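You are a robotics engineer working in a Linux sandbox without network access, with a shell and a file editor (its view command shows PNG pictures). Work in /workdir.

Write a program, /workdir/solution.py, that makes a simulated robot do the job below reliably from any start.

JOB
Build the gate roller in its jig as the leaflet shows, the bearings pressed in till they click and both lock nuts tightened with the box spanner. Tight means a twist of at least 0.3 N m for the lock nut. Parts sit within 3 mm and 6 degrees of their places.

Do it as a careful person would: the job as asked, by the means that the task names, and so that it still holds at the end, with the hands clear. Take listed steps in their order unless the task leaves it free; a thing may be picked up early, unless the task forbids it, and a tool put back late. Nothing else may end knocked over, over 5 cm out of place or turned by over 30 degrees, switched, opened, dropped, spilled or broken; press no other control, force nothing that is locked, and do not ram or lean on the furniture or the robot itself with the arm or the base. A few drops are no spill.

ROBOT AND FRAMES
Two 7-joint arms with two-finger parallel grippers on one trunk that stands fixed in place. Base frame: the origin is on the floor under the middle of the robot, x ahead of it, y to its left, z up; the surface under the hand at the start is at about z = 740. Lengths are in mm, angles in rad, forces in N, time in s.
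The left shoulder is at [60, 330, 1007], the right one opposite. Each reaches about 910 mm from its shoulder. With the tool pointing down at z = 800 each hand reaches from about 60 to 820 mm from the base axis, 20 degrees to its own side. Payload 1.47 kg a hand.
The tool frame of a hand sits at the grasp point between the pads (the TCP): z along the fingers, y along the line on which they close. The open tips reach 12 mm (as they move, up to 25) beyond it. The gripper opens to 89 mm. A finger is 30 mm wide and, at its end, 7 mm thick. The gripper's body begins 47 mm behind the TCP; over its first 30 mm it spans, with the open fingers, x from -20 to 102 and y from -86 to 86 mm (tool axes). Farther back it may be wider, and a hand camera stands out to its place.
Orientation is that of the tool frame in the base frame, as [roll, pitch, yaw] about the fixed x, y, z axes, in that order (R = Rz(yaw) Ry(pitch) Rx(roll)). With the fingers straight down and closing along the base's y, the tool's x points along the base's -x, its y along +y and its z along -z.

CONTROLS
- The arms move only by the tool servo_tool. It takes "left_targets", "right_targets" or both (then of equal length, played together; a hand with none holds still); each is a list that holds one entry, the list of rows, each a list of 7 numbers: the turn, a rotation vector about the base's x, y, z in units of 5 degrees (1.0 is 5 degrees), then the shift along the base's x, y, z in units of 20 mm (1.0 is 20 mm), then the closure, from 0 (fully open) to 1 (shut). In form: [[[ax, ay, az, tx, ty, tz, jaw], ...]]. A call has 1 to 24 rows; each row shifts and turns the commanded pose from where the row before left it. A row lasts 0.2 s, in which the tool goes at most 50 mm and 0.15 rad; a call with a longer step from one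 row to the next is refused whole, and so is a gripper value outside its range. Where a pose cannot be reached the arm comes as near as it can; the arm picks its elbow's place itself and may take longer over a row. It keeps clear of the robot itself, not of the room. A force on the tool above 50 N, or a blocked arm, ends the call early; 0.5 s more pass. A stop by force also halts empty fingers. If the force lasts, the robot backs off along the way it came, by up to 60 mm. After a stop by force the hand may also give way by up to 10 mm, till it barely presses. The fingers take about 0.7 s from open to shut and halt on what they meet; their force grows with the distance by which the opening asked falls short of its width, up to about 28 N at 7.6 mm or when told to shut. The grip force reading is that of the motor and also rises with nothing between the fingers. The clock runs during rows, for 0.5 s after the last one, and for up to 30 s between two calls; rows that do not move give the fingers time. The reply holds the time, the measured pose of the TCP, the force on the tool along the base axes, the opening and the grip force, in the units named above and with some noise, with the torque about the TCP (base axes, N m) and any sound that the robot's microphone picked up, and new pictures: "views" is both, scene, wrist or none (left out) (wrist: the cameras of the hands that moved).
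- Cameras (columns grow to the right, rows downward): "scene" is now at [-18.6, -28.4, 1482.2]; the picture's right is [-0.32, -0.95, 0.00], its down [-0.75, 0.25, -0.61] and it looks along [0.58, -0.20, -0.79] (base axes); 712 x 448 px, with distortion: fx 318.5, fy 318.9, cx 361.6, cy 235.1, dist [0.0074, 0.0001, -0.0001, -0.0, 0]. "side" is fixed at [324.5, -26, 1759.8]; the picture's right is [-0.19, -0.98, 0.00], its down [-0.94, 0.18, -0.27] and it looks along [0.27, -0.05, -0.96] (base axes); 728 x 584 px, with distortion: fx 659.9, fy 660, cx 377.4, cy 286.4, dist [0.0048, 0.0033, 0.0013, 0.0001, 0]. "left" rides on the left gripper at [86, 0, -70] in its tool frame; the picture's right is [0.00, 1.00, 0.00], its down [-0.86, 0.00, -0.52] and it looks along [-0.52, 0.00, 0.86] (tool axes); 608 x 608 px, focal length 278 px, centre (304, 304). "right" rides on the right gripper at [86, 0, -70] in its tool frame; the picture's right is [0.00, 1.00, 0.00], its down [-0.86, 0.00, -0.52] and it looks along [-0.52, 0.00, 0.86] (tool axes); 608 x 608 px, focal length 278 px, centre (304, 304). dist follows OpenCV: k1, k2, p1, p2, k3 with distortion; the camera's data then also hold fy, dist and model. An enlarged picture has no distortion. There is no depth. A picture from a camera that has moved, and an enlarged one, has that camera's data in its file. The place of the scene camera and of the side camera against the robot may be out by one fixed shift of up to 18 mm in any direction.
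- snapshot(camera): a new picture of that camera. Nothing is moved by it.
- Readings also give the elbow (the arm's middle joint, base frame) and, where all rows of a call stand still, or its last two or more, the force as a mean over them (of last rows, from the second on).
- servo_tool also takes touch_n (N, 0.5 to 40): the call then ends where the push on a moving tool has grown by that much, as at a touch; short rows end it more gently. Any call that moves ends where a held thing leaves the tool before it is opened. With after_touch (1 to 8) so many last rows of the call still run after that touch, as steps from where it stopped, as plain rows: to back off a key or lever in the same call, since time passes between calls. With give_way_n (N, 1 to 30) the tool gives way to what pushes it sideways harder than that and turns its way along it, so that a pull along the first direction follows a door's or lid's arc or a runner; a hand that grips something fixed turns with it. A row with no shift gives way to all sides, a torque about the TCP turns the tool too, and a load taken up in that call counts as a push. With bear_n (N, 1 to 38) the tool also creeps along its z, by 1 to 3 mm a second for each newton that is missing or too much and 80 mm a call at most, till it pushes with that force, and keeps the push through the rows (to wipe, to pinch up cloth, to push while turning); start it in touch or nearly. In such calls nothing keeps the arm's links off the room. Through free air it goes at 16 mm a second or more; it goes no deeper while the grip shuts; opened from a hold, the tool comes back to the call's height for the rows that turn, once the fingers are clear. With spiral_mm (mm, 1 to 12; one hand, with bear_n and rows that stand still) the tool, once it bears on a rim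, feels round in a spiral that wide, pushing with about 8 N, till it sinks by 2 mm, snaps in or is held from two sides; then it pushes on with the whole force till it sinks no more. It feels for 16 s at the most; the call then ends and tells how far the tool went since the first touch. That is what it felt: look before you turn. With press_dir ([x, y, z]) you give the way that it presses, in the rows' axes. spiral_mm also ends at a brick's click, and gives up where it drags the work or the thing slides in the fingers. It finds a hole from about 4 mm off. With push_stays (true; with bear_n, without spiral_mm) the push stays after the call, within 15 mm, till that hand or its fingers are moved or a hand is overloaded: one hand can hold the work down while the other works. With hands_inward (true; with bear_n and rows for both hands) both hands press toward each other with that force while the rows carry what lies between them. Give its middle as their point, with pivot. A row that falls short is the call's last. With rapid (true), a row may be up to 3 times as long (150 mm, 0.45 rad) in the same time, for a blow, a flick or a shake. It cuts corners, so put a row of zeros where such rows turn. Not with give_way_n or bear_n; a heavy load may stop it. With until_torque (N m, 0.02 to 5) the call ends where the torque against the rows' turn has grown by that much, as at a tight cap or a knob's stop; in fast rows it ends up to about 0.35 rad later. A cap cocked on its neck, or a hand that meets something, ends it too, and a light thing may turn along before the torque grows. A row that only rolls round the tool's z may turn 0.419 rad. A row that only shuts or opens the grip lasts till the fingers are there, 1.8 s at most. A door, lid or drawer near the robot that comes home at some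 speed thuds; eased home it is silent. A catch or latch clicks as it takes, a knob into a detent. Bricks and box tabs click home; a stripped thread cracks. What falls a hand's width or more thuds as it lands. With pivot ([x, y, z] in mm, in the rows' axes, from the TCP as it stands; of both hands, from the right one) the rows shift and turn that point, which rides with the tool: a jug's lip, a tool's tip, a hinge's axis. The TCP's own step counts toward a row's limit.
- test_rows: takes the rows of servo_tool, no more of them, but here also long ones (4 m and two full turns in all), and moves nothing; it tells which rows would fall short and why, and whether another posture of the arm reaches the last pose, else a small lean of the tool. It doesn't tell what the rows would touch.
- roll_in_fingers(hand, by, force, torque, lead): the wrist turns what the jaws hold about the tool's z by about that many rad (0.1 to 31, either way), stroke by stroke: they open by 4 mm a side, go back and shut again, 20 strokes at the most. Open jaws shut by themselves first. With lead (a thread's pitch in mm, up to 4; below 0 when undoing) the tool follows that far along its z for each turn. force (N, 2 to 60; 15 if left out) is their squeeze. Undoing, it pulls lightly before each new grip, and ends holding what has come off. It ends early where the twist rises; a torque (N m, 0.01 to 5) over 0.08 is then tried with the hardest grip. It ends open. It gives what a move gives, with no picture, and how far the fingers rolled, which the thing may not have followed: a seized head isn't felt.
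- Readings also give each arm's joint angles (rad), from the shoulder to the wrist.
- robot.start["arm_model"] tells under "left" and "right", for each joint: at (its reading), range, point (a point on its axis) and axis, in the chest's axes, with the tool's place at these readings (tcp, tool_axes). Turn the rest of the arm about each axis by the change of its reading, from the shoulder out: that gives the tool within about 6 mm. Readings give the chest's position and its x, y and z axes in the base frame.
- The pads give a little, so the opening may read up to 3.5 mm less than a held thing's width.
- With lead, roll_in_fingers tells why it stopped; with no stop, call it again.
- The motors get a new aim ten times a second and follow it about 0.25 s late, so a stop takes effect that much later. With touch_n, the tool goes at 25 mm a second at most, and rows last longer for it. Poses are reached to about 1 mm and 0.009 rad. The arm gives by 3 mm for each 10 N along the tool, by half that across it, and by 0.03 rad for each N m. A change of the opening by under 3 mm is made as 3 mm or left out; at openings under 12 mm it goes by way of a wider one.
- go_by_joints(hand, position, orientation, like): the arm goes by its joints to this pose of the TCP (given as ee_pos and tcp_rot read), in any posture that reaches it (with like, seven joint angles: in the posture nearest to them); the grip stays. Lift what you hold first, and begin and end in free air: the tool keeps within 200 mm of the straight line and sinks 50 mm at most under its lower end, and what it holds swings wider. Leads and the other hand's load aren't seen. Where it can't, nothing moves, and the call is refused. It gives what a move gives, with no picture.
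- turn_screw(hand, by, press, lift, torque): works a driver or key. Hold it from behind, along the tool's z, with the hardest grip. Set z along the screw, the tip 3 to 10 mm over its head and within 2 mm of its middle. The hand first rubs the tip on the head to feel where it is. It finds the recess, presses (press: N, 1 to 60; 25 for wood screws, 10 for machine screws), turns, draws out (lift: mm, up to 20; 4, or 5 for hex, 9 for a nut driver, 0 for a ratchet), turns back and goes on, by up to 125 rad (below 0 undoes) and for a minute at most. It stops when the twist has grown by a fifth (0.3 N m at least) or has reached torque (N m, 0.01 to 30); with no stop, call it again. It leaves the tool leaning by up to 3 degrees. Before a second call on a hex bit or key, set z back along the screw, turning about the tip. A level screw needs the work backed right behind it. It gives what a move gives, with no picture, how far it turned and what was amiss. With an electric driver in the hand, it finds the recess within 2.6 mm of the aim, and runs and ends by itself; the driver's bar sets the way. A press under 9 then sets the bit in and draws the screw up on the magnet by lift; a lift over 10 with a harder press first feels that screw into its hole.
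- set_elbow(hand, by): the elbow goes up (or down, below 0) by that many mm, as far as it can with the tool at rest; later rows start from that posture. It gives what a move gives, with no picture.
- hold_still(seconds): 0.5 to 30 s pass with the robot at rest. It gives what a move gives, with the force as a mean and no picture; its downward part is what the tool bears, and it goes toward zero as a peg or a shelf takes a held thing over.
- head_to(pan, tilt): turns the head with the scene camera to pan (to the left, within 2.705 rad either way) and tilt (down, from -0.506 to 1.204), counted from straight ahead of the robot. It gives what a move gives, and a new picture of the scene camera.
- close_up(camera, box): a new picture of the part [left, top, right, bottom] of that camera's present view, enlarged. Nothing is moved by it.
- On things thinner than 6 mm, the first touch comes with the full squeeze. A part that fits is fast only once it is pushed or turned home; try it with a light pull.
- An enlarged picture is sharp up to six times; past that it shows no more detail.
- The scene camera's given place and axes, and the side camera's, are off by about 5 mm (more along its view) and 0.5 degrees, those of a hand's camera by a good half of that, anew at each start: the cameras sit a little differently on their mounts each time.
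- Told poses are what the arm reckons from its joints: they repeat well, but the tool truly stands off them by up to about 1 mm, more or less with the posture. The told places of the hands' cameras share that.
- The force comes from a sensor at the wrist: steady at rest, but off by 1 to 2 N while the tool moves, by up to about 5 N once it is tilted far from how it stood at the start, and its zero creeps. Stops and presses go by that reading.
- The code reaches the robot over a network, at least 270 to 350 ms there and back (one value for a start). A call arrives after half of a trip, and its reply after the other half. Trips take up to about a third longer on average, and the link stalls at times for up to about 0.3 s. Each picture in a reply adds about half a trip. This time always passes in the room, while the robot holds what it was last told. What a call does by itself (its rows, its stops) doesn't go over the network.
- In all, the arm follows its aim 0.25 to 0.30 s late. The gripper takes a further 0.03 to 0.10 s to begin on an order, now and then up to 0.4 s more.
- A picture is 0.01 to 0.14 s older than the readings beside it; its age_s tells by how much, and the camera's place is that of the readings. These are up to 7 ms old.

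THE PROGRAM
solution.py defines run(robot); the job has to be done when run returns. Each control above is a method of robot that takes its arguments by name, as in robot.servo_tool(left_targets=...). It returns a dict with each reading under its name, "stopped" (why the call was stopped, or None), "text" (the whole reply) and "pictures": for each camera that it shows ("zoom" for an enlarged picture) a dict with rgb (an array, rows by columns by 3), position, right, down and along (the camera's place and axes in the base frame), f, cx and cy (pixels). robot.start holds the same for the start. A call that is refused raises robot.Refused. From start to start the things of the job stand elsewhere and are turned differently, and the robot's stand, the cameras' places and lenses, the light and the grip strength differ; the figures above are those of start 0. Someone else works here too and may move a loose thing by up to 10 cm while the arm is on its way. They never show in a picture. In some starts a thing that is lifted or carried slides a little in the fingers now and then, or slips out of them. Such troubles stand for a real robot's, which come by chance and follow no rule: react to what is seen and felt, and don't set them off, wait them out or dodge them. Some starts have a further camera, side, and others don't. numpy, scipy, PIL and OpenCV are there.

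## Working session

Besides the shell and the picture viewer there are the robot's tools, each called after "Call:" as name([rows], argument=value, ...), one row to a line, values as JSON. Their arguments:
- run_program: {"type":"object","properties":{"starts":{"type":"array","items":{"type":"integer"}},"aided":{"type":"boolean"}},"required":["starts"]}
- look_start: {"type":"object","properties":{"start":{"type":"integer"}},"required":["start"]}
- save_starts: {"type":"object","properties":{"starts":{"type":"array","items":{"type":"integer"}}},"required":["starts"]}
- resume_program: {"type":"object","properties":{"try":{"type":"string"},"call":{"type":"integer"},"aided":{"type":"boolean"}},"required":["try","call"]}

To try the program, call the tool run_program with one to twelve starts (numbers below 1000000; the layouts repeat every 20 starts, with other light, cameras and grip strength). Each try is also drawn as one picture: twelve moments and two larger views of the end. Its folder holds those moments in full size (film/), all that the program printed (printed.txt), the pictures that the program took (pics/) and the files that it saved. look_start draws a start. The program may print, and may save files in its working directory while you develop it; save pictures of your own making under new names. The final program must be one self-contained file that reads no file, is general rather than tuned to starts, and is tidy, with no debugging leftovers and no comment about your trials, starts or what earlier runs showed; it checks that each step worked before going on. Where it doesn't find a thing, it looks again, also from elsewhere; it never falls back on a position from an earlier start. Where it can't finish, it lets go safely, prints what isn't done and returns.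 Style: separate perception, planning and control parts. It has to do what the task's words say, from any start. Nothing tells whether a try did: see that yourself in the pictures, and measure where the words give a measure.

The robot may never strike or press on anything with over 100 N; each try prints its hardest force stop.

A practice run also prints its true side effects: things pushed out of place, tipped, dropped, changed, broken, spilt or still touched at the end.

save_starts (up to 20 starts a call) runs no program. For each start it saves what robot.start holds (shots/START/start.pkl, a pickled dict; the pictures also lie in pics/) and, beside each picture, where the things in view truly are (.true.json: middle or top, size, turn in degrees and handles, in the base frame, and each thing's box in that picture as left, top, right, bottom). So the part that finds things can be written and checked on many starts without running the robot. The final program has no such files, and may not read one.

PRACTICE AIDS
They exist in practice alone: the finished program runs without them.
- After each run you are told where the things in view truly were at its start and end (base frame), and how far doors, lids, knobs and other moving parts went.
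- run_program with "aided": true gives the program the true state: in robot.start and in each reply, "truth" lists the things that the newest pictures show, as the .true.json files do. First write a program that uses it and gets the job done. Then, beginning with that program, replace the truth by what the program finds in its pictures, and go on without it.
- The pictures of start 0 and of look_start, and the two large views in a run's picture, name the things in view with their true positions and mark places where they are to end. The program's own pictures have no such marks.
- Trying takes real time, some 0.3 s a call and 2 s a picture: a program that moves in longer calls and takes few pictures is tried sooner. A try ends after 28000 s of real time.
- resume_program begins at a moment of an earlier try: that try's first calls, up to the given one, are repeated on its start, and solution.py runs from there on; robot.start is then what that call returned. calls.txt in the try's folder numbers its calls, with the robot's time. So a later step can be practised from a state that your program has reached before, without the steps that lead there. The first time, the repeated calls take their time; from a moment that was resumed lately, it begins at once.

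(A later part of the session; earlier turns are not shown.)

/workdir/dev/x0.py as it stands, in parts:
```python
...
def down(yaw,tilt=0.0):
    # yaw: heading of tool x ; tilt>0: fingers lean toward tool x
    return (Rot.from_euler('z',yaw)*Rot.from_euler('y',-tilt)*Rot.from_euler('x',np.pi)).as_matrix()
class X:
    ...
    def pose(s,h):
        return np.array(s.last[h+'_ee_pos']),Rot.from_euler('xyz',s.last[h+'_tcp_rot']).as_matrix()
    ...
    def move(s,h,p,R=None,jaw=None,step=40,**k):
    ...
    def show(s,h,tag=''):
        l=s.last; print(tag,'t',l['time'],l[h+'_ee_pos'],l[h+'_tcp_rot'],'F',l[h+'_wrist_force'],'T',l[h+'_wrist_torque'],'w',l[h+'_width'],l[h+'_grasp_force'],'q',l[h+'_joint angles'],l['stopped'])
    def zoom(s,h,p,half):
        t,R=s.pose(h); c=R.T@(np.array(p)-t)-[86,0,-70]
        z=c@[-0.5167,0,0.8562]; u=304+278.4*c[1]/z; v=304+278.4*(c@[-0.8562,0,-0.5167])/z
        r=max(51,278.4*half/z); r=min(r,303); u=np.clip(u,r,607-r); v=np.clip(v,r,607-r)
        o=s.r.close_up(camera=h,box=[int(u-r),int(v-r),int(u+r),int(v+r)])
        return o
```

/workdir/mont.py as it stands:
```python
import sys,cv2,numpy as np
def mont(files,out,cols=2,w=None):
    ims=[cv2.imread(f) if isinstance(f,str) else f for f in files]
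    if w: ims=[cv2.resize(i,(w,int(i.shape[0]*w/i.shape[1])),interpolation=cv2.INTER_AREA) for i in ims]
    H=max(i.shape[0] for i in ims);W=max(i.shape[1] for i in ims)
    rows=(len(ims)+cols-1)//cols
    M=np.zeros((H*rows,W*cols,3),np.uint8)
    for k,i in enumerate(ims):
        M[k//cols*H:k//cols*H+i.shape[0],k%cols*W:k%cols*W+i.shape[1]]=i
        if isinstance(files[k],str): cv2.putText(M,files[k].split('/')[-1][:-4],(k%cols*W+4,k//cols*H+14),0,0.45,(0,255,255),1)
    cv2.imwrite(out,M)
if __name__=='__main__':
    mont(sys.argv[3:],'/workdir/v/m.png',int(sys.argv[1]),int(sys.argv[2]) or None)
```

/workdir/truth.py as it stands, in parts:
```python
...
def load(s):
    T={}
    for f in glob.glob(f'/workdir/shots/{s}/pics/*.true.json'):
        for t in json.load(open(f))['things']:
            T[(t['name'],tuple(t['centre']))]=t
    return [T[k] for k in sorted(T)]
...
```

```bash
cd /workdir; cut -c1-900 runs/003_start0/printed.txt | grep -v '^above\|^rest\|^left_\|^chest' | sed 's/; the commanded pose now.*//' | head -42 | cut -c1-700; ls runs/003_start0/pics/*.png; python3 mont.py 3 500 runs/003_start0/pics/00[1-9]*.png
```

```text
/workdir/runs/003_start0
 t 2.8 [600.1, -250.1, 899.8] [-3.137, 0.002, 1.869] F [-0.1, -0.1, 0.4] T [0.01, -0.02, 0.0] w 88.7 0.1 q [2.367, -0.602, -2.026, 1.796, -0.599, 1.136, -1.326] None
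time: 2.8
right_ee_pos: [600.1, -250.1, 899.8]
right_tcp_rot: [-3.137, 0.002, 1.869]
right_wrist_force: [-0.1, -0.1, 0.4]
right_wrist_torque: [0.01, -0.02, 0.0]
right_width: 88.7
right_grasp_force: 0.1
right_joint angles: [2.367, -0.602, -2.026, 1.796, -0.599, 1.136, -1.326]
right_elbow: [225.1, -426.1, 1235.1]
right joints allow a turn about the tool's z of: [4.712, -1.92]
head pan, tilt: [-0.328, 0.911]
{'stopped': None, 'text': 'right hand would fall short: row 1 (row 1: joint 1 at its end (1 is at the shoulder); short by 153.0 mm and 0.0 rad; no clear posture reaches the last pose from here)', 'right hand would fall short': 'row 1 (row 1: joint 1 at its end (1 is at the shoulder); short by 153.0 mm and 0.0 rad; no clear posture reaches the last pose from here)', 'truth': [{'name': 'axle plate', 'centre': [522.0, 20.0, 780.0], 'size': [150.0, 58.0, 55.0], 'yaw': -40.0, 'tilt': 12, 'foot_top_z': [737.0, 823.0]}, {'name': 'stem block', 'centre': [546.0, 145.0, 754.0], 'size': [24.0, 81.0, 28.0], 'yaw': -76.0, 'tilt': 0, 'foot_top_z': [740.0, 767.0]}, {'name': 'cover plate', 'centre': [725.0,
 t 5.6 [699.3, -119.1, 829.5] [3.14, -0.002, 2.827] F [-0.2, 0.0, -0.5] T [0.02, -0.02, -0.01] w 88.7 0.0 q [2.937, -1.112, -2.138, 1.122, -0.89, 1.328, -2.133] None
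{'stopped': None, 'text': '5.15 times; it has an f, cx and cy of its own', '5.15 times; it has an f, cx and cy of its own': ''}
 t 8.9 [601.6, -191.0, 829.7] [3.138, -0.003, -3.138] F [0.1, -0.1, 0.0] T [0.01, 0.01, 0.0] w 88.7 0.0 q [2.461, -0.883, -1.963, 1.78, -0.901, 1.136, -2.342] None
zero t 11.9 [601.6, -190.9, 829.8] [3.138, -0.002, -3.138] F [0.2, -0.1, 0.0] T [0.01, 0.03, 0.0] w 88.7 0.1 q [2.461, -0.883, -1.963, 1.78, -0.901, 1.134, -2.342] None
zero t 13.0 [601.7, -190.9, 829.8] [3.138, -0.002, -3.138] F [0.3, 0.0, -0.1] T [0.0, 0.03, 0.0] w 88.7 0.0 q [2.461, -0.883, -1.963, 1.78, -0.901, 1.134, -2.342] None
zero t 14.1 [601.6, -190.9, 829.8] [3.138, -0.002, -3.138] F [0.3, -0.2, -0.1] T [0.03, 0.04, 0.0] w 88.7 0.1 q [2.461, -0.883, -1.963, 1.78, -0.901, 1.134, -2.342] None
+0.2x t 15.2 [601.6, -190.9, 829.8] [3.138, -0.002, -3.138] F [0.2, -0.1, -0.3] T [0.01, 0.02, 0.0] w 88.7 0.0 q [2.461, -0.883, -1.963, 1.78, -0.901, 1.134, -2.342] None
+0.2x t 16.3 [601.7, -190.9, 829.8] [3.138, -0.002, -3.138] F [0.2, -0.2, 0.0] T [0.02, 0.02, 0.0] w 88.7 0.1 q [2.461, -0.883, -1.963, 1.78, -0.901, 1.134, -2.342] None
+0.2x t 17.5 [601.6, -190.9, 829.8] [3.138, -0.002, -3.138] F [0.0, -0.2, 0.0] T [0.03, 0.0, 0.0] w 88.7 0.0 q [2.461, -0.883, -1.963, 1.78, -0.901, 1.134, -2.342] None
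+0.2x t 18.6 [601.7, -190.9, 829.8] [3.138, -0.002, -3.138] F [0.2, -0.1, -0.1] T [0.01, 0.03, 0.0] w 88.7 0.0 q [2.461, -0.883, -1.963, 1.78, -0.901, 1.134, -2.342] None
+0.2x t 19.7 [601.7, -190.9, 829.8] [3.138, -0.002, -3.138] F [0.2, 0.0, -0.1] T [-0.01, 0.02, 0.0] w 88.7 0.1 q [2.461, -0.883, -1.963, 1.78, -0.901, 1.134, -2.342] None
+0.2x t 20.9 [602.6, -191.4, 829.9] [3.138, -0.002, -3.138] F [0.1, -0.1, -0.1] T [0.02, 0.0, 0.0] w 88.7 0.1 q [2.463, -0.885, -1.963, 1.777, -0.902, 1.136, -2.344] None
touch 0.00 t 30.4 [560.7, -300.3, 752.6] [-3.133, 0.004, 3.135] F [0.2, -0.1, 0.1] T [0.0, 0.03, 0.0] w 88.7 0.1 q [2.187, -0.89, -2.039, 2.04, -1.056, 0.934, -2.389] stopped in row 21 (right hand): the force on the tool changed by as much as was asked
touch 0.20 t 38.8 [560.3, -299.4, 758.5] [3.14, -0.002, -3.14] F [-0.1, -0.1, 0.3] T [0.02, -0.02, 0.0] w 70.9 0.0 q [2.169, -0.895, -2.014, 2.039, -1.045, 0.951, -2.407] stopped in row 17 (right hand): the force on the tool changed by as much as was asked
touch 0.37 t 47.4 [559.4, -300.6, 761.9] [3.14, -0.002, -3.14] F [-0.3, -0.2, 0.0] T [0.0, -0.02, 0.0] w 56.0 0.3 q [2.159, -0.895, -2.002, 2.04, -1.044, 0.96, -2.409] stopped in row 16 (right hand): the force on the tool changed by as much as was asked
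touch 0.55 t 55.5 [560.5, -299.6, 764.0] [3.14, -0.002, -3.14] F [-0.3, -0.3, 0.2] T [0.02, -0.03, 0.01] w 40.1 0.4 q [2.157, -0.897, -1.993, 2.037, -1.044, 0.969, -2.409] stopped in row 14 (right hand): the force on the tool changed by as much as was asked
touch 0.66 t 63.5 [559.7, -300.0, 764.7] [-3.142, 0.002, 3.134] F [-0.2, -0.1, -0.3] T [0.0, 0.01, 0.01] w 30.0 0.0 q [2.15, -0.897, -1.988, 2.044, -1.049, 0.969, -2.396] stopped in row 13 (right hand): the force on the tool changed by as much as was asked
touch 0.75 t 71.0 [560.0, -300.0, 765.2] [3.14, 0.002, -3.14] F [-0.2, 0.1, 0.1] T [-0.02, -0.01, 0.01] w 22.0 0.0 q [2.147, -0.902, -1.983, 2.042, -1.052, 0.974, -2.403] stopped in row 13 (right hand): the force on the tool changed by as much as was asked
touch 0.85 t 79.0 [559.9, -300.3, 765.2] [-3.135, -0.002, -3.14] F [0.2, -0.3, 0.1] T [0.03, 0.01, 0.01] w 12.7 0.1 q [2.15, -0.904, -1.981, 2.039, -1.058, 0.983, -2.4] stopped in row 13 (right hand): the force on the tool changed by as much as was asked
touch 1.00 t 86.5 [560.0, -300.1, 764.4] [3.14, 0.002, -3.14] F [0.2, -0.1, 0.0] T [0.0, 0.01, 0.01] w 0.0 22.6 q [2.143, -0.911, -1.977, 2.04, -1.063, 0.979, -2.4] stopped in row 13 (right hand): the force on the tool changed by as much as was asked
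 t 93.3 [560.5, 144.7, 860.2] [3.141, -0.002, 3.141] F [0.2, -0.1, 0.3] T [0.01, 0.02, 0.0] w 88.7 0.0 q [0.653, 0.349, -0.325, 1.93, 0.141, 0.887, -2.885] None
 t 98.5 [479.0, 389.4, 919.5] [-3.14, 0.002, 3.14] F [-0.2, -0.2, 0.0] T [0.02, -0.03, 0.0] w 88.7 0.0 q [-1.639, 1.011, 1.822, 2.21, -0.977, 1.419, -2.545] None
 t 100.1 [440.3, 390.2, 830.3] [3.141, 0.0, -3.14] F [0.0, 0.2, 0.1] T [-0.03, 0.0, 0.0] w 88.7 0.0 q [-1.723, 1.061, 1.67, 2.429, -1.154, 1.251, -2.475] None
 t 102.7 [439.5, 389.9, 950.5] [3.141, 0.002, 3.141] F [-0.2, 0.3, 0.1] T [-0.04, -0.03, -0.01] w 88.7 0.0 q [-1.787, 1.025, 1.986, 2.29, -0.902, 1.485, -2.552] None
73.10839223861694
runs/003_start0/pics/000_left.png
runs/003_start0/pics/000_right.png
runs/003_start0/pics/000_scene.png
runs/003_start0/pics/000_side.png
runs/003_start0/pics/005_zoom.png
runs/003_start0/pics/007_zoom.png
runs/003_start0/pics/008_zoom.png
runs/003_start0/pics/063_right.png
runs/003_start0/pics/067_zoom.png
runs/003_start0/pics/068_zoom.png
runs/003_start0/pics/072_zoom.png
runs/003_start0/pics/073_zoom.png
runs/003_start0/pics/077_scene.png
runs/003_start0/pics/078_zoom.png
```

View /workdir/v/m.png

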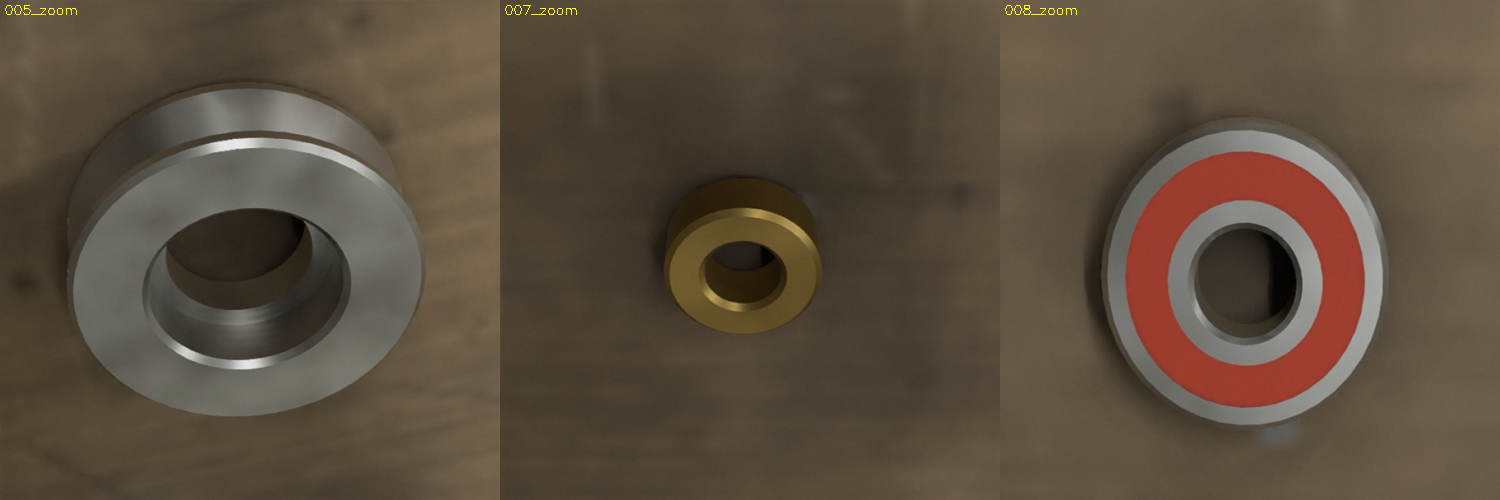

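```bash
cd /workdir; python3 mont.py 3 560 runs/003_start0/pics/06[378]*.png runs/003_start0/pics/07[238]*.png
```

```text
(no output)
```

View /workdir/v/m.png

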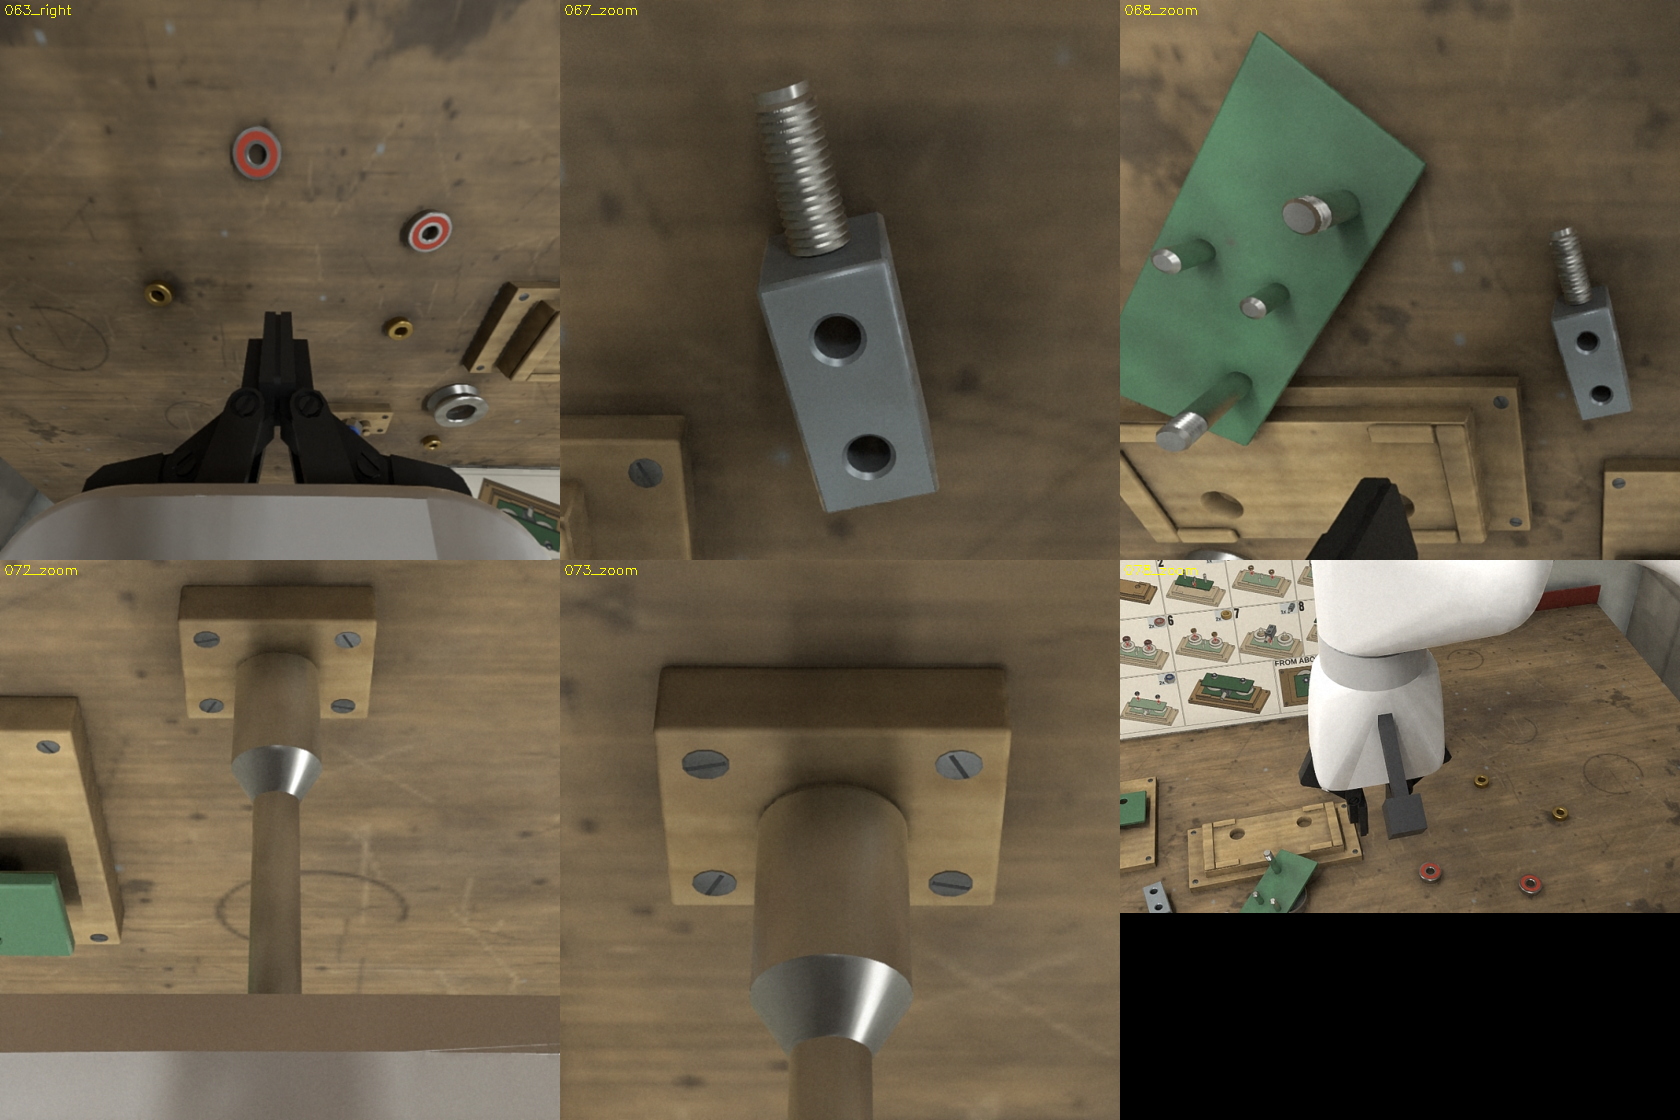

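```bash
cd /workdir; cat >> dev/x0.py <<'E'
    def save(s,h,o,tag,name=None):
        c=dict(o['pictures'][name or ('zoom' if 'zoom' in o['pictures'] else h)]); c['tcp']=s.last[h+'_ee_pos']; c['rot']=s.last[h+'_tcp_rot']; c['q']=s.last[h+'_joint angles']; c['tag']=tag;c['hand']=h; c['width']=s.last[h+'_width']
        s.log.append(c)
    def dump(s): pickle.dump(s.log,open('log.pkl','wb'))
E
cat dev/x0.py - > solution.py <<'E'
def run(robot):
    x=X(robot)
    for h,sg in (('right',-1),('left',1)):
        try:
            x.last=robot.go_by_joints(hand=h,position=[450,sg*330,1000],orientation=[np.pi,0,0],like=[0,0.2,0,2.0,0,1.0,0]); x.show(h,'gbj')
        except robot.Refused as e: print('refused',e); x.move(h,[450,sg*330,1000],down(-sg*np.pi/2)); x.move(h,[450,sg*330,1000],down(0)); x.show(h)
    h='right'
    pc,Rc=np.array([450,-330,1000.]),down(0)
    rng=np.random.default_rng(0)
    def go(steps,tag):
        nonlocal pc,Rc
        rows=[]
        for w,d in steps:
            rows.append([*(np.degrees(w)/5),*(np.array(d)/20),0]); pc=pc+d; Rc=Rot.from_rotvec(w).as_matrix()@Rc
        x.rows(h,rows); p,R=x.pose(h)
        print(tag,p-pc,1000*Rot.from_matrix(R@Rc.T).as_rotvec())
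    Z=np.zeros(3)
    for i in range(4):
        tgt=np.array([rng.uniform(500,640),rng.uniform(-200,0),830]); yaw=rng.uniform(-1,1)
        w=Rot.from_matrix(down(yaw)@Rc.T).as_rotvec()
        go([(w/14,(tgt-pc)/14)]*14,'big')
        go([(Z,Z)],'zero')
        go([(Z,[0,0,-3])],'dn3')
        go([(Z,[0,0,5]),(Z,[0,0,-5])],'updn5')
        go([(Z,[0,0,-1])]*5,'dn1x5')
        go([(np.array([0,0,.03]),Z),(np.array([0,0,-.03]),Z)],'wig')
        go([(np.array([0,0,.03]),[0,0,3]),(np.array([0,0,-.03]),[0,0,-3])],'wig+')
        go([(Z,Z)],'zero')
    for h,sg in (('right',-1),('left',1)):
        for yaw,p in ((-2.4,[560,sg*80,900]),(-1.2,[560,sg*80,900]),(0,[560,sg*80,900]),(1.2,[560,sg*80,900]),(2.4,[560,sg*80,900]),(0,[480,sg*0,900]),(0,[480,sg*160,900]),(0,[560,sg*80,1000])):
            y0=Rot.from_matrix(x.pose(h)[1]).as_euler('xyz')[2]
            x.move(h,p,down(yaw)); x.rows(h,[[0]*7]); x.save(h,robot.snapshot(camera=h),'cal')
            x.save(h,x.zoom(h,[640,0,760],125),'jig')
        for tilt in (0.5,-0.3):
            x.move(h,[560,sg*80,920],down(0,tilt)); x.rows(h,[[0]*7]); x.save(h,robot.snapshot(camera=h),'cal')
        x.show(h)
        x.move(h,[450,sg*330,1000],down(0))
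    # fingers seen by the other camera
    x.move('left',[560,130,1000],down(-np.pi/2,-0.0),jaw=0.75)
    x.move('right',[500,-100,1000],down(0,1.3),jaw=0.75); x.show('right')
    x.save('right',robot.snapshot(camera='side'),'side','side')
    robot.close_up(camera='side',box=[330,260,510,420])
    x.dump()
E
```

```text
(no output)
```

Call:
run_program(starts=[8])

```text
start 8: the program ran to its end; ended at 171 s after 116 calls; force stops 0; side effects: none; picture: runs/004_start8/film.png
truly, at the start (base frame, mm): axle plate middle [500.0, 243.0, 766.0], turned -2.0 degrees; stem block middle [522.0, 73.0, 754.0], turned 20.0 degrees; cover plate middle [761.0, 240.0, 766.0], turned -90.0 degrees; grooved wheel middle [779.0, 97.0, 749.0], turned -67.0 degrees; brass spacer middle [532.0, -199.0, 744.0], turned 129.0 degrees; brass spacer middle [660.0, -271.0, 744.0], turned 28.0 degrees; grooved wheel middle [691.0, -179.0, 749.0], turned 13.0 degrees; brass spacer middle [430.0, -233.0, 744.0], turned 74.0 degrees; brass spacer middle [738.0, -340.0, 744.0], turned 24.0 degrees; ball bearing middle [450.0, -81.0, 744.0], turned 74.0 degrees; lock nut middle [770.0, -200.0, 764.0], turned -90.0 degrees; ball bearing middle [773.0, -86.0, 744.0], turned 61.0 degrees; lock nut middle [770.0, -250.0, 764.0], turned -90.0 degrees; box spanner middle [600.0, 390.0, 808.0], turned 0.0 degrees
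truly, at the end (base frame, mm): axle plate middle [500.0, 243.0, 766.0], turned -2.0 degrees; stem block middle [522.0, 73.0, 754.0], turned 20.0 degrees; cover plate middle [761.0, 240.0, 766.0], turned -90.0 degrees; grooved wheel middle [779.0, 97.0, 749.0], turned -67.0 degrees; brass spacer middle [660.0, -271.0, 744.0], turned 28.0 degrees; grooved wheel middle [691.0, -179.0, 749.0], turned 13.0 degrees; brass spacer middle [430.0, -233.0, 744.0], turned 74.0 degrees; brass spacer middle [738.0, -340.0, 744.0], turned 24.0 degrees; ball bearing middle [450.0, -81.0, 744.0], turned 74.0 degrees; lock nut middle [770.0, -200.0, 764.0], turned -90.0 degrees; ball bearing middle [773.0, -86.0, 744.0], turned 61.0 degrees; lock nut middle [770.0, -250.0, 764.0], turned -90.0 degrees; box spanner middle [600.0, 390.0, 808.0], turned 0.0 degrees
gbj t 3.7 [450.1, -330.5, 1000.1] [3.14, 0.004, 0.0] F [-0.2, 0.1, 0.3] T [-0.02, -0.03, 0.0] w 88.8 0.1 q [0.014, -0.283, -0.012, 2.236, -0.005, 1.194, 0.003] None
gbj t 7.7 [450.1, 330.5, 999.8] [3.14, 0.002, 0.002] F [-0.2, 0.0, 0.1] T [0.01, -0.04, 0.0] w 88.8 0.0 q [0.028, -0.286, -0.026, 2.241, -0.007, 1.189, 0.005] None
big [-0.87 -0.26  0.3 ] [-4.38  2.43  0.05]
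zero [-0.97 -0.26  0.7 ] [-4.38  2.43  0.05]
dn3 [-0.97 -0.46  0.5 ] [-4.38  2.43  0.05]
updn5 [-0.47 -0.46  0.5 ] [-4.38  2.43  0.05]
dn1x5 [-0.57 -0.56  0.9 ] [-4.38  2.43  0.05]
wig [-0.77 -0.56  0.8 ] [-4.38  2.43  0.05]
wig+ [-0.97 -0.46  0.9 ] [-4.38  2.43  0.05]
zero [-0.87 -0.36  1.1 ] [-4.38  2.43  2.05]
big [-0.61  0.05  1.3 ] [ 1.13 -3.2   1.49]
zero [-0.71 -0.05  1.3 ] [ 1.86 -3.88 -1.51]
dn3 [-0.51 -0.05  0.8 ] [ 0.39 -2.53 -1.51]
updn5 [-0.41  0.25  1.1 ] [ 1.86 -3.88 -1.51]
dn1x5 [-0.31 -0.05  1.  ] [ 1.86 -3.88 -1.51]
wig [-0.31 -0.05  1.1 ] [ 1.86 -3.88 -1.51]
wig+ [-0.51  0.05  1.3 ] [ 1.85 -3.89 -3.51]
zero [-0.61  0.15  1.4 ] [ 1.86 -3.88 -1.51]
big [-0.83 -0.6   1.6 ] [ 1.33  3.13 -3.25]
zero [-1.03 -0.6   1.4 ] [ 1.5   1.13 -2.25]
dn3 [-0.53 -0.5   1.1 ] [ 1.5   1.13 -2.25]
updn5 [-0.03 -0.1   1.6 ] [ 1.5   1.13 -2.25]
dn1x5 [-0.13 -0.1   1.5 ] [ 1.5   1.13 -2.25]
wig [-0.13  0.1   1.7 ] [1.41 2.13 3.75]
wig+ [-0.33 -0.4   0.9 ] [1.41 2.13 3.75]
zero [-0.43 -0.3   0.9 ] [1.41 2.13 3.75]
big [-0.21 -1.07  1.8 ] [1.45 1.43 3.52]
zero [-0.71 -0.97  1.9 ] [1.45 1.43 4.52]
dn3 [-0.61 -0.77  1.7 ] [1.45 1.43 4.52]
updn5 [-0.21 -0.77  2.4 ] [1.45 1.43 4.52]
dn1x5 [-0.21 -0.47  1.3 ] [1.45 1.43 4.52]
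wig [-0.21 -0.37  1.5 ] [ 2.    0.59 -0.48]
wig+ [-0.21 -0.27  1.6 ] [ 2.    0.59 -0.48]
zero [-0.21 -0.27  1.7 ] [ 2.54 -0.25 -0.48]
 t 105.6 [559.9, -80.4, 920.1] [-3.142, 0.295, 0.002] F [0.0, -0.1, 0.2] T [0.01, 0.02, 0.01] w 88.8 0.1 q [0.279, 0.578, 0.187, 1.361, 0.024, 1.477, 0.443] None
 t 158.7 [559.6, 80.7, 919.8] [3.14, 0.298, 0.0] F [0.0, -0.1, 0.1] T [0.01, 0.0, -0.02] w 88.8 0.2 q [0.494, 0.578, -0.115, 1.356, 0.176, 1.492, 0.349] None
 t 169.6 [500.2, -100.2, 999.4] [-3.122, -1.3, -0.023] F [-0.7, 1.1, -0.8] T [0.03, -0.22, -0.31] w 21.6 0.0 q [-0.838, -1.065, 1.461, 2.756, 0.002, -0.417, 1.129] None
```

```bash
cd /workdir; cat > dev/cal0.py <<'E'
import pickle,numpy as np,cv2,itertools,sys
from scipy.spatial.transform import Rotation as Rot
from scipy.optimize import least_squares
np.set_printoptions(precision=2,suppress=True,linewidth=200)
L=pickle.load(open('/workdir/runs/004_start8/log.pkl','rb'))
def RC(c):
    M=np.array([c['right'],c['down'],c['along']]).T; u,_,v=np.linalg.svd(M); return u@v,np.array(c['position'])
def corr(c,x):
    R,C=RC(c); return R@Rot.from_rotvec(x[3:6]/1000).as_matrix(),C+R@x[:3]
def rays(c,R,uv): return np.c_[(uv-[c['cx'],c['cy']])/c['f'],np.ones(len(uv))]@R.T
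def onplane(c,R,C,uv,z): d=rays(c,R,uv); return C+d*((z-C[2])/d[:,2])[:,None]
def proj(c,R,C,P): q=(P-C)@R; return q[...,:2]/q[...,2:]*c['f']+[c['cx'],c['cy']]
def ortho(c,R,C,x0,x1,y0,y1,z,res):
    X,Y=np.meshgrid(np.arange(x1,x0,-res),np.arange(y1,y0,-res),indexing='ij'); uv=proj(c,R,C,np.dstack([X,Y,np.full(X.shape,z)])).astype(np.float32)
    return cv2.remap(c['rgb'],uv[...,0],uv[...,1],cv2.INTER_CUBIC),uv
if __name__=='__main__':
  for c in L[:4]:
    R,C=RC(c); T=Rot.from_euler('xyz',c['rot']).as_matrix(); print(T.T@(C-c['tcp']),(T.T@R).round(4).tolist(),c['f'],c['cx'],c['cy'])
  out={}
  for h in ('right','left'):
    cs=[c for c in L if c['hand']==h and c['tag']=='cal']
    sift=cv2.SIFT_create(contrastThreshold=0.008); F=[]
    for c in cs:
        R,C=RC(c); im,uv=ortho(c,R,C,300,850,-350,350,740,0.8)
        m=((uv[...,0]>3)&(uv[...,0]<604)&(uv[...,1]>3)&(uv[...,1]<500)).astype(np.uint8)
        k,d=sift.detectAndCompute(cv2.cvtColor(im,cv2.COLOR_RGB2GRAY),m); p=np.array([a.pt for a in k])-0.25
        P=np.c_[850-p[:,1]*.8,350-p[:,0]*.8,np.full(len(p),740)]
        F.append((P,proj(c,R,C,P),d))
    M=[]
    for i,j in itertools.combinations(range(len(cs)),2):
        m=cv2.BFMatcher().knnMatch(F[i][2],F[j][2],2); m=np.array([(a.queryIdx,a.trainIdx) for a,b in m if a.distance<.75*b.distance])
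        m=m[np.linalg.norm(F[i][0][m[:,0]]-F[j][0][m[:,1]],axis=1)<20]
        M.append((i,j,F[i][1][m[:,0]],F[j][1][m[:,1]]))
    print([len(m[2]) for m in M])
    def res(x,M,z=None):
        P=[corr(c,x) for c in cs]; z=740+x[6] if len(x)>6 else 740
        return np.concatenate([(onplane(cs[i],*P[i],a,z)-onplane(cs[j],*P[j],b,z))[:,:2].ravel() for i,j,a,b in M])
    for name,S,n in (('all+z',range(10),7),('all',range(10),6),('notilt',range(8),6),('024',(0,2,4),6),('135',(1,3,5),6),('1356',(1,3,5,6),6),('256',(2,5,6),6),('0247',(0,2,4,7),6)):
        MM=[m for m in M if m[0] in S and m[1] in S]
        x=np.zeros(n)
        for fs in (2,0.5): x=least_squares(res,x,args=(MM,),loss='cauchy',f_scale=fs).x
        T=np.array([[0,1,0],[-.8562,0,-.5167],[-.5167,0,.8562]]).T
        print(h,name,T@x[:3],x[3:],np.median(np.abs(res(x,MM))))
        if name=='all':
            out[h]=x
            print([ (m[0],m[1],np.median(res(x,[m]).reshape(-1,2),axis=0).round(2).tolist()) for m in M if 2 in m[:2]])
  pickle.dump(out,open('/workdir/dev/cal8.pkl','wb'))
E
python3 dev/cal0.py
```

```text
[ 84.99  -0.23 -70.3 ] [[0.0003, -0.8562, -0.5167], [1.0, 0.0001, 0.0005], [-0.0004, -0.5167, 0.8562]] 278.4 304.0 304.0
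[ 84.99  -0.23 -70.3 ] [[0.0003, -0.8561, -0.5168], [1.0, 0.0001, 0.0005], [-0.0004, -0.5168, 0.8561]] 685.3 292.9 153.8
[ 86.28  -0.58 -70.33] [[0.0006, -0.8556, -0.5177], [1.0, 0.0008, -0.0002], [0.0006, -0.5177, 0.8556]] 278.4 304.0 304.0
[ 86.28  -0.58 -70.33] [[0.0006, -0.8556, -0.5177], [1.0, 0.0008, -0.0002], [0.0006, -0.5177, 0.8556]] 602.3 556.1 293.2
[405, 255, 219, 233, 169, 225, 270, 224, 228, 385, 249, 230, 221, 314, 389, 302, 336, 344, 203, 311, 268, 553, 329, 542, 309, 248, 226, 356, 213, 280, 150, 154, 212, 224, 189, 196, 343, 148, 296, 303, 136, 275, 453, 551, 232]
right all+z [ 5.13  0.26 -3.29] [ 2.02 -3.37 -4.93  0.57] 0.3438829800077201
right all [ 5.22  0.27 -2.92] [ 1.96 -3.44 -4.87] 0.35070134898091965
[(0, 2, [0.12, 0.29]), (1, 2, [0.17, 0.05]), (2, 3, [-0.24, 0.06]), (2, 4, [0.0, -0.14]), (2, 5, [-0.06, 0.09]), (2, 6, [-0.11, -0.25]), (2, 7, [-0.21, -0.34]), (2, 8, [-0.42, 0.05]), (2, 9, [0.09, -0.3])]
right notilt [ 5.15  0.21 -2.7 ] [ 1.97 -3.12 -5.28] 0.32702142556473746
right 024 [-35.04  10.8   97.28] [   2.38 -108.57  169.31] 0.28091092927314776
right 135 [ 5.15  0.46 -3.24] [ 2.36 -3.92 -5.57] 0.26713954558729824
right 1356 [ 5.11  0.41 -2.73] [ 2.02 -3.87 -4.86] 0.30356345246706695
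right 256 [22.53 26.81 -2.65] [ 2.03 -4.22 -4.19] 0.26852855582018265
right 0247 [ 5.15  2.61 -2.73] [  1.95 -16.41  16.86] 0.3444486366164554
[233, 127, 156, 200, 119, 127, 132, 162, 105, 194, 164, 138, 146, 153, 239, 188, 193, 273, 190, 177, 165, 359, 223, 410, 363, 167, 196, 331, 240, 323, 106, 162, 245, 200, 216, 148, 246, 106, 227, 188, 119, 217, 386, 371, 193]
left all+z [-2.52 -1.34  8.94] [ 0.18  4.38  3.7  -0.04] 0.3394026759926163
left all [-2.52 -1.34  8.92] [0.18 4.37 3.71] 0.33964024003887516
[(0, 2, [0.1, -0.27]), (1, 2, [0.27, -0.03]), (2, 3, [-0.07, 0.06]), (2, 4, [-0.35, 0.05]), (2, 5, [-0.17, 0.09]), (2, 6, [-0.23, 0.03]), (2, 7, [-0.05, 0.18]), (2, 8, [-0.46, 0.12]), (2, 9, [-0.07, 0.28])]
left notilt [-2.5  -1.28  8.94] [0.13 4.11 4.  ] 0.332372586081533
left 024 [-84.29   2.61 223.78] [ -27.15 -521.72  846.38] 0.16707565834099114
left 135 [-2.51 -1.42  8.86] [-0.02  4.89  3.38] 0.2736067539824205
left 1356 [-2.57 -1.28  8.95] [0.02 4.22 4.09] 0.27097259025331155
left 256 [-59.95 102.94   8.58] [1.76 3.46 4.41] 0.23430126689221353
left 0247 [-2.34 -0.9   8.93] [-0.14  1.49  8.51] 0.35122861732533295
```

```bash
cd /workdir; cat > dev/m0.py <<'E'
from cal0 import *
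cal=pickle.load(open('/workdir/dev/cal8.pkl','rb'))
O=[]
for c in L:
    if c['tag']=='cal':
        R,C=RC(c); T=Rot.from_euler('xyz',c['rot']).as_matrix(); O.append([*(T.T@(C-c['tcp'])),*(T.T@R)[:,2]*1000])
print(np.mean(O,0),np.std(O,0))
cs=[c for c in L if c['tag']=='jig']
# plane sweep for heights
zs=np.arange(736,790,0.5); cost=[]
for z in zs:
    S=[];W=[]
    for c in cs:
        im,uv=ortho(c,*corr(c,cal[c['hand']]),570,700,-125,125,z,0.5)
        g=cv2.cvtColor(im,cv2.COLOR_RGB2GRAY).astype(np.float32); ok=cv2.erode((cv2.blur(im[...,0].astype(np.float32)-im[...,2],(9,9))>6).astype(np.uint8),np.ones((9,9)))
        g=np.log(g+5); g=cv2.GaussianBlur(g,(0,0),.8)-cv2.GaussianBlur(g,(0,0),3); S.append(g*ok);W.append(ok)
    S=np.array(S);n=np.sum(W,0)+1e-6
    cost.append(cv2.blur(S.sum(0)**2/n,(7,7))/(cv2.blur((S**2).sum(0),(7,7))+1e-6))
H=zs[np.argmax(cost,0)]
for y in (-108,-100,-90,-85,-80,-60,-45,-20,0,20,45,80,100): print(y,H[20:250:8,int((125-y)*2)])
ims=[]
for z in (752,764,772):
    S=[ortho(c,*corr(c,cal[c['hand']]),570,700,-125,125,z,0.25)[0] for c in cs]
    ims.append(np.median(S,0).astype(np.uint8)[40:-40])
cv2.imwrite('/workdir/v/m.png',np.clip(np.vstack(ims)[...,::-1]*1.6,0,255))
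E
cd dev; python3 m0.py
```

```text
[  86.4     0.01  -70.47 -517.09   -0.03  855.93] [0.52 0.4  0.25 0.45 0.56 0.27]
-108 [751.  777.5 752.5 752.5 753.  753.  753.  753.  753.5 754.  749.  750.5 751.5 753.5 752.5 753.5 753.  753.  753.  753.  753.  753.5 753.5 753.  753.  752.5 753.  752.5 747.5]
-100 [774.  763.  752.  741.  747.  751.  766.5 776.  780.5 755.5 768.5 768.5 768.5 769.  767.5 768.  768.5 761.  755.5 768.5 753.5 768.5 768.5 769.  769.5 755.  750.5 752.  753. ]
-90 [764.5 747.  752.  754.  787.5 788.  789.5 772.5 773.  753.5 753.5 753.5 753.5 771.  753.5 753.5 769.  753.5 753.5 769.  769.  755.  755.  768.5 769.5 757.5 767.5 752.  752.5]
-85 [751.5 789.5 751.  739.5 782.5 781.5 767.  784.  771.5 771.  771.5 771.5 771.5 772.  789.  761.5 762.  762.  770.5 770.5 770.5 770.5 770.5 770.5 770.5 769.  764.  752.  752.5]
-80 [748.  760.  757.  741.  782.  751.5 770.  774.  769.  770.5 770.  771.  770.  769.  766.  766.  766.5 766.  768.  767.  771.  769.  769.5 768.5 769.  770.  760.  752.  751. ]
-60 [737.5 760.5 757.5 740.  752.5 748.  770.  768.  768.5 766.5 767.  766.  765.5 765.5 777.5 765.5 765.5 778.  761.  766.5 766.5 766.5 768.5 770.5 769.5 769.  741.  751.5 751.5]
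-45 [736.  744.5 736.  740.  747.5 748.  768.5 768.  764.5 762.  763.5 761.  763.5 764.  767.  767.5 774.5 781.  787.5 765.5 766.  767.  768.5 769.  769.  768.5 758.  752.  752. ]
-20 [745.  746.5 754.5 738.  747.  766.  767.5 766.5 766.5 766.  767.5 766.  766.5 768.  742.  746.  766.  737.  766.5 766.5 766.5 766.5 767.  767.  766.5 766.  761.  752.  751. ]
0 [739.5 763.  754.5 738.  747.5 766.  767.5 766.5 766.5 767.  768.  767.  767.  766.5 781.  788.  766.5 737.  766.5 781.  766.5 767.5 770.  765.5 767.  766.  761.5 751.5 751. ]
20 [738.  736.  754.5 737.5 748.  766.  767.5 763.5 766.5 766.5 766.  766.  766.5 766.5 781.5 767.  766.  756.  766.  766.5 767.  767.  767.5 769.5 765.5 766.  761.  752.  751.5]
45 [737.5 744.5 748.5 741.5 771.  769.  769.  769.  769.  762.  760.5 761.5 762.5 764.  766.5 767.5 767.  754.  766.  767.  767.  767.  767.5 769.  769.  767.5 762.5 752.  754. ]
80 [748.5 741.  757.5 741.  736.  770.5 769.5 770.  770.5 769.5 768.  771.  770.  770.5 772.5 769.  770.5 771.  768.  768.  770.5 771.  770.5 770.5 770.5 771.5 752.  753.  752.5]
100 [752.  778.  752.  740.  751.5 760.  778.  769.5 769.5 784.5 768.5 753.5 754.  769.  741.5 753.5 769.5 740.5 768.5 769.5 754.5 769.  769.5 740.  753.5 751.5 753.5 741.  752. ][ WARN:0@12.500] global loadsave.cpp:1063 imwrite_ Unsupported depth image for selected encoder is fallbacked to CV_8U.
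```

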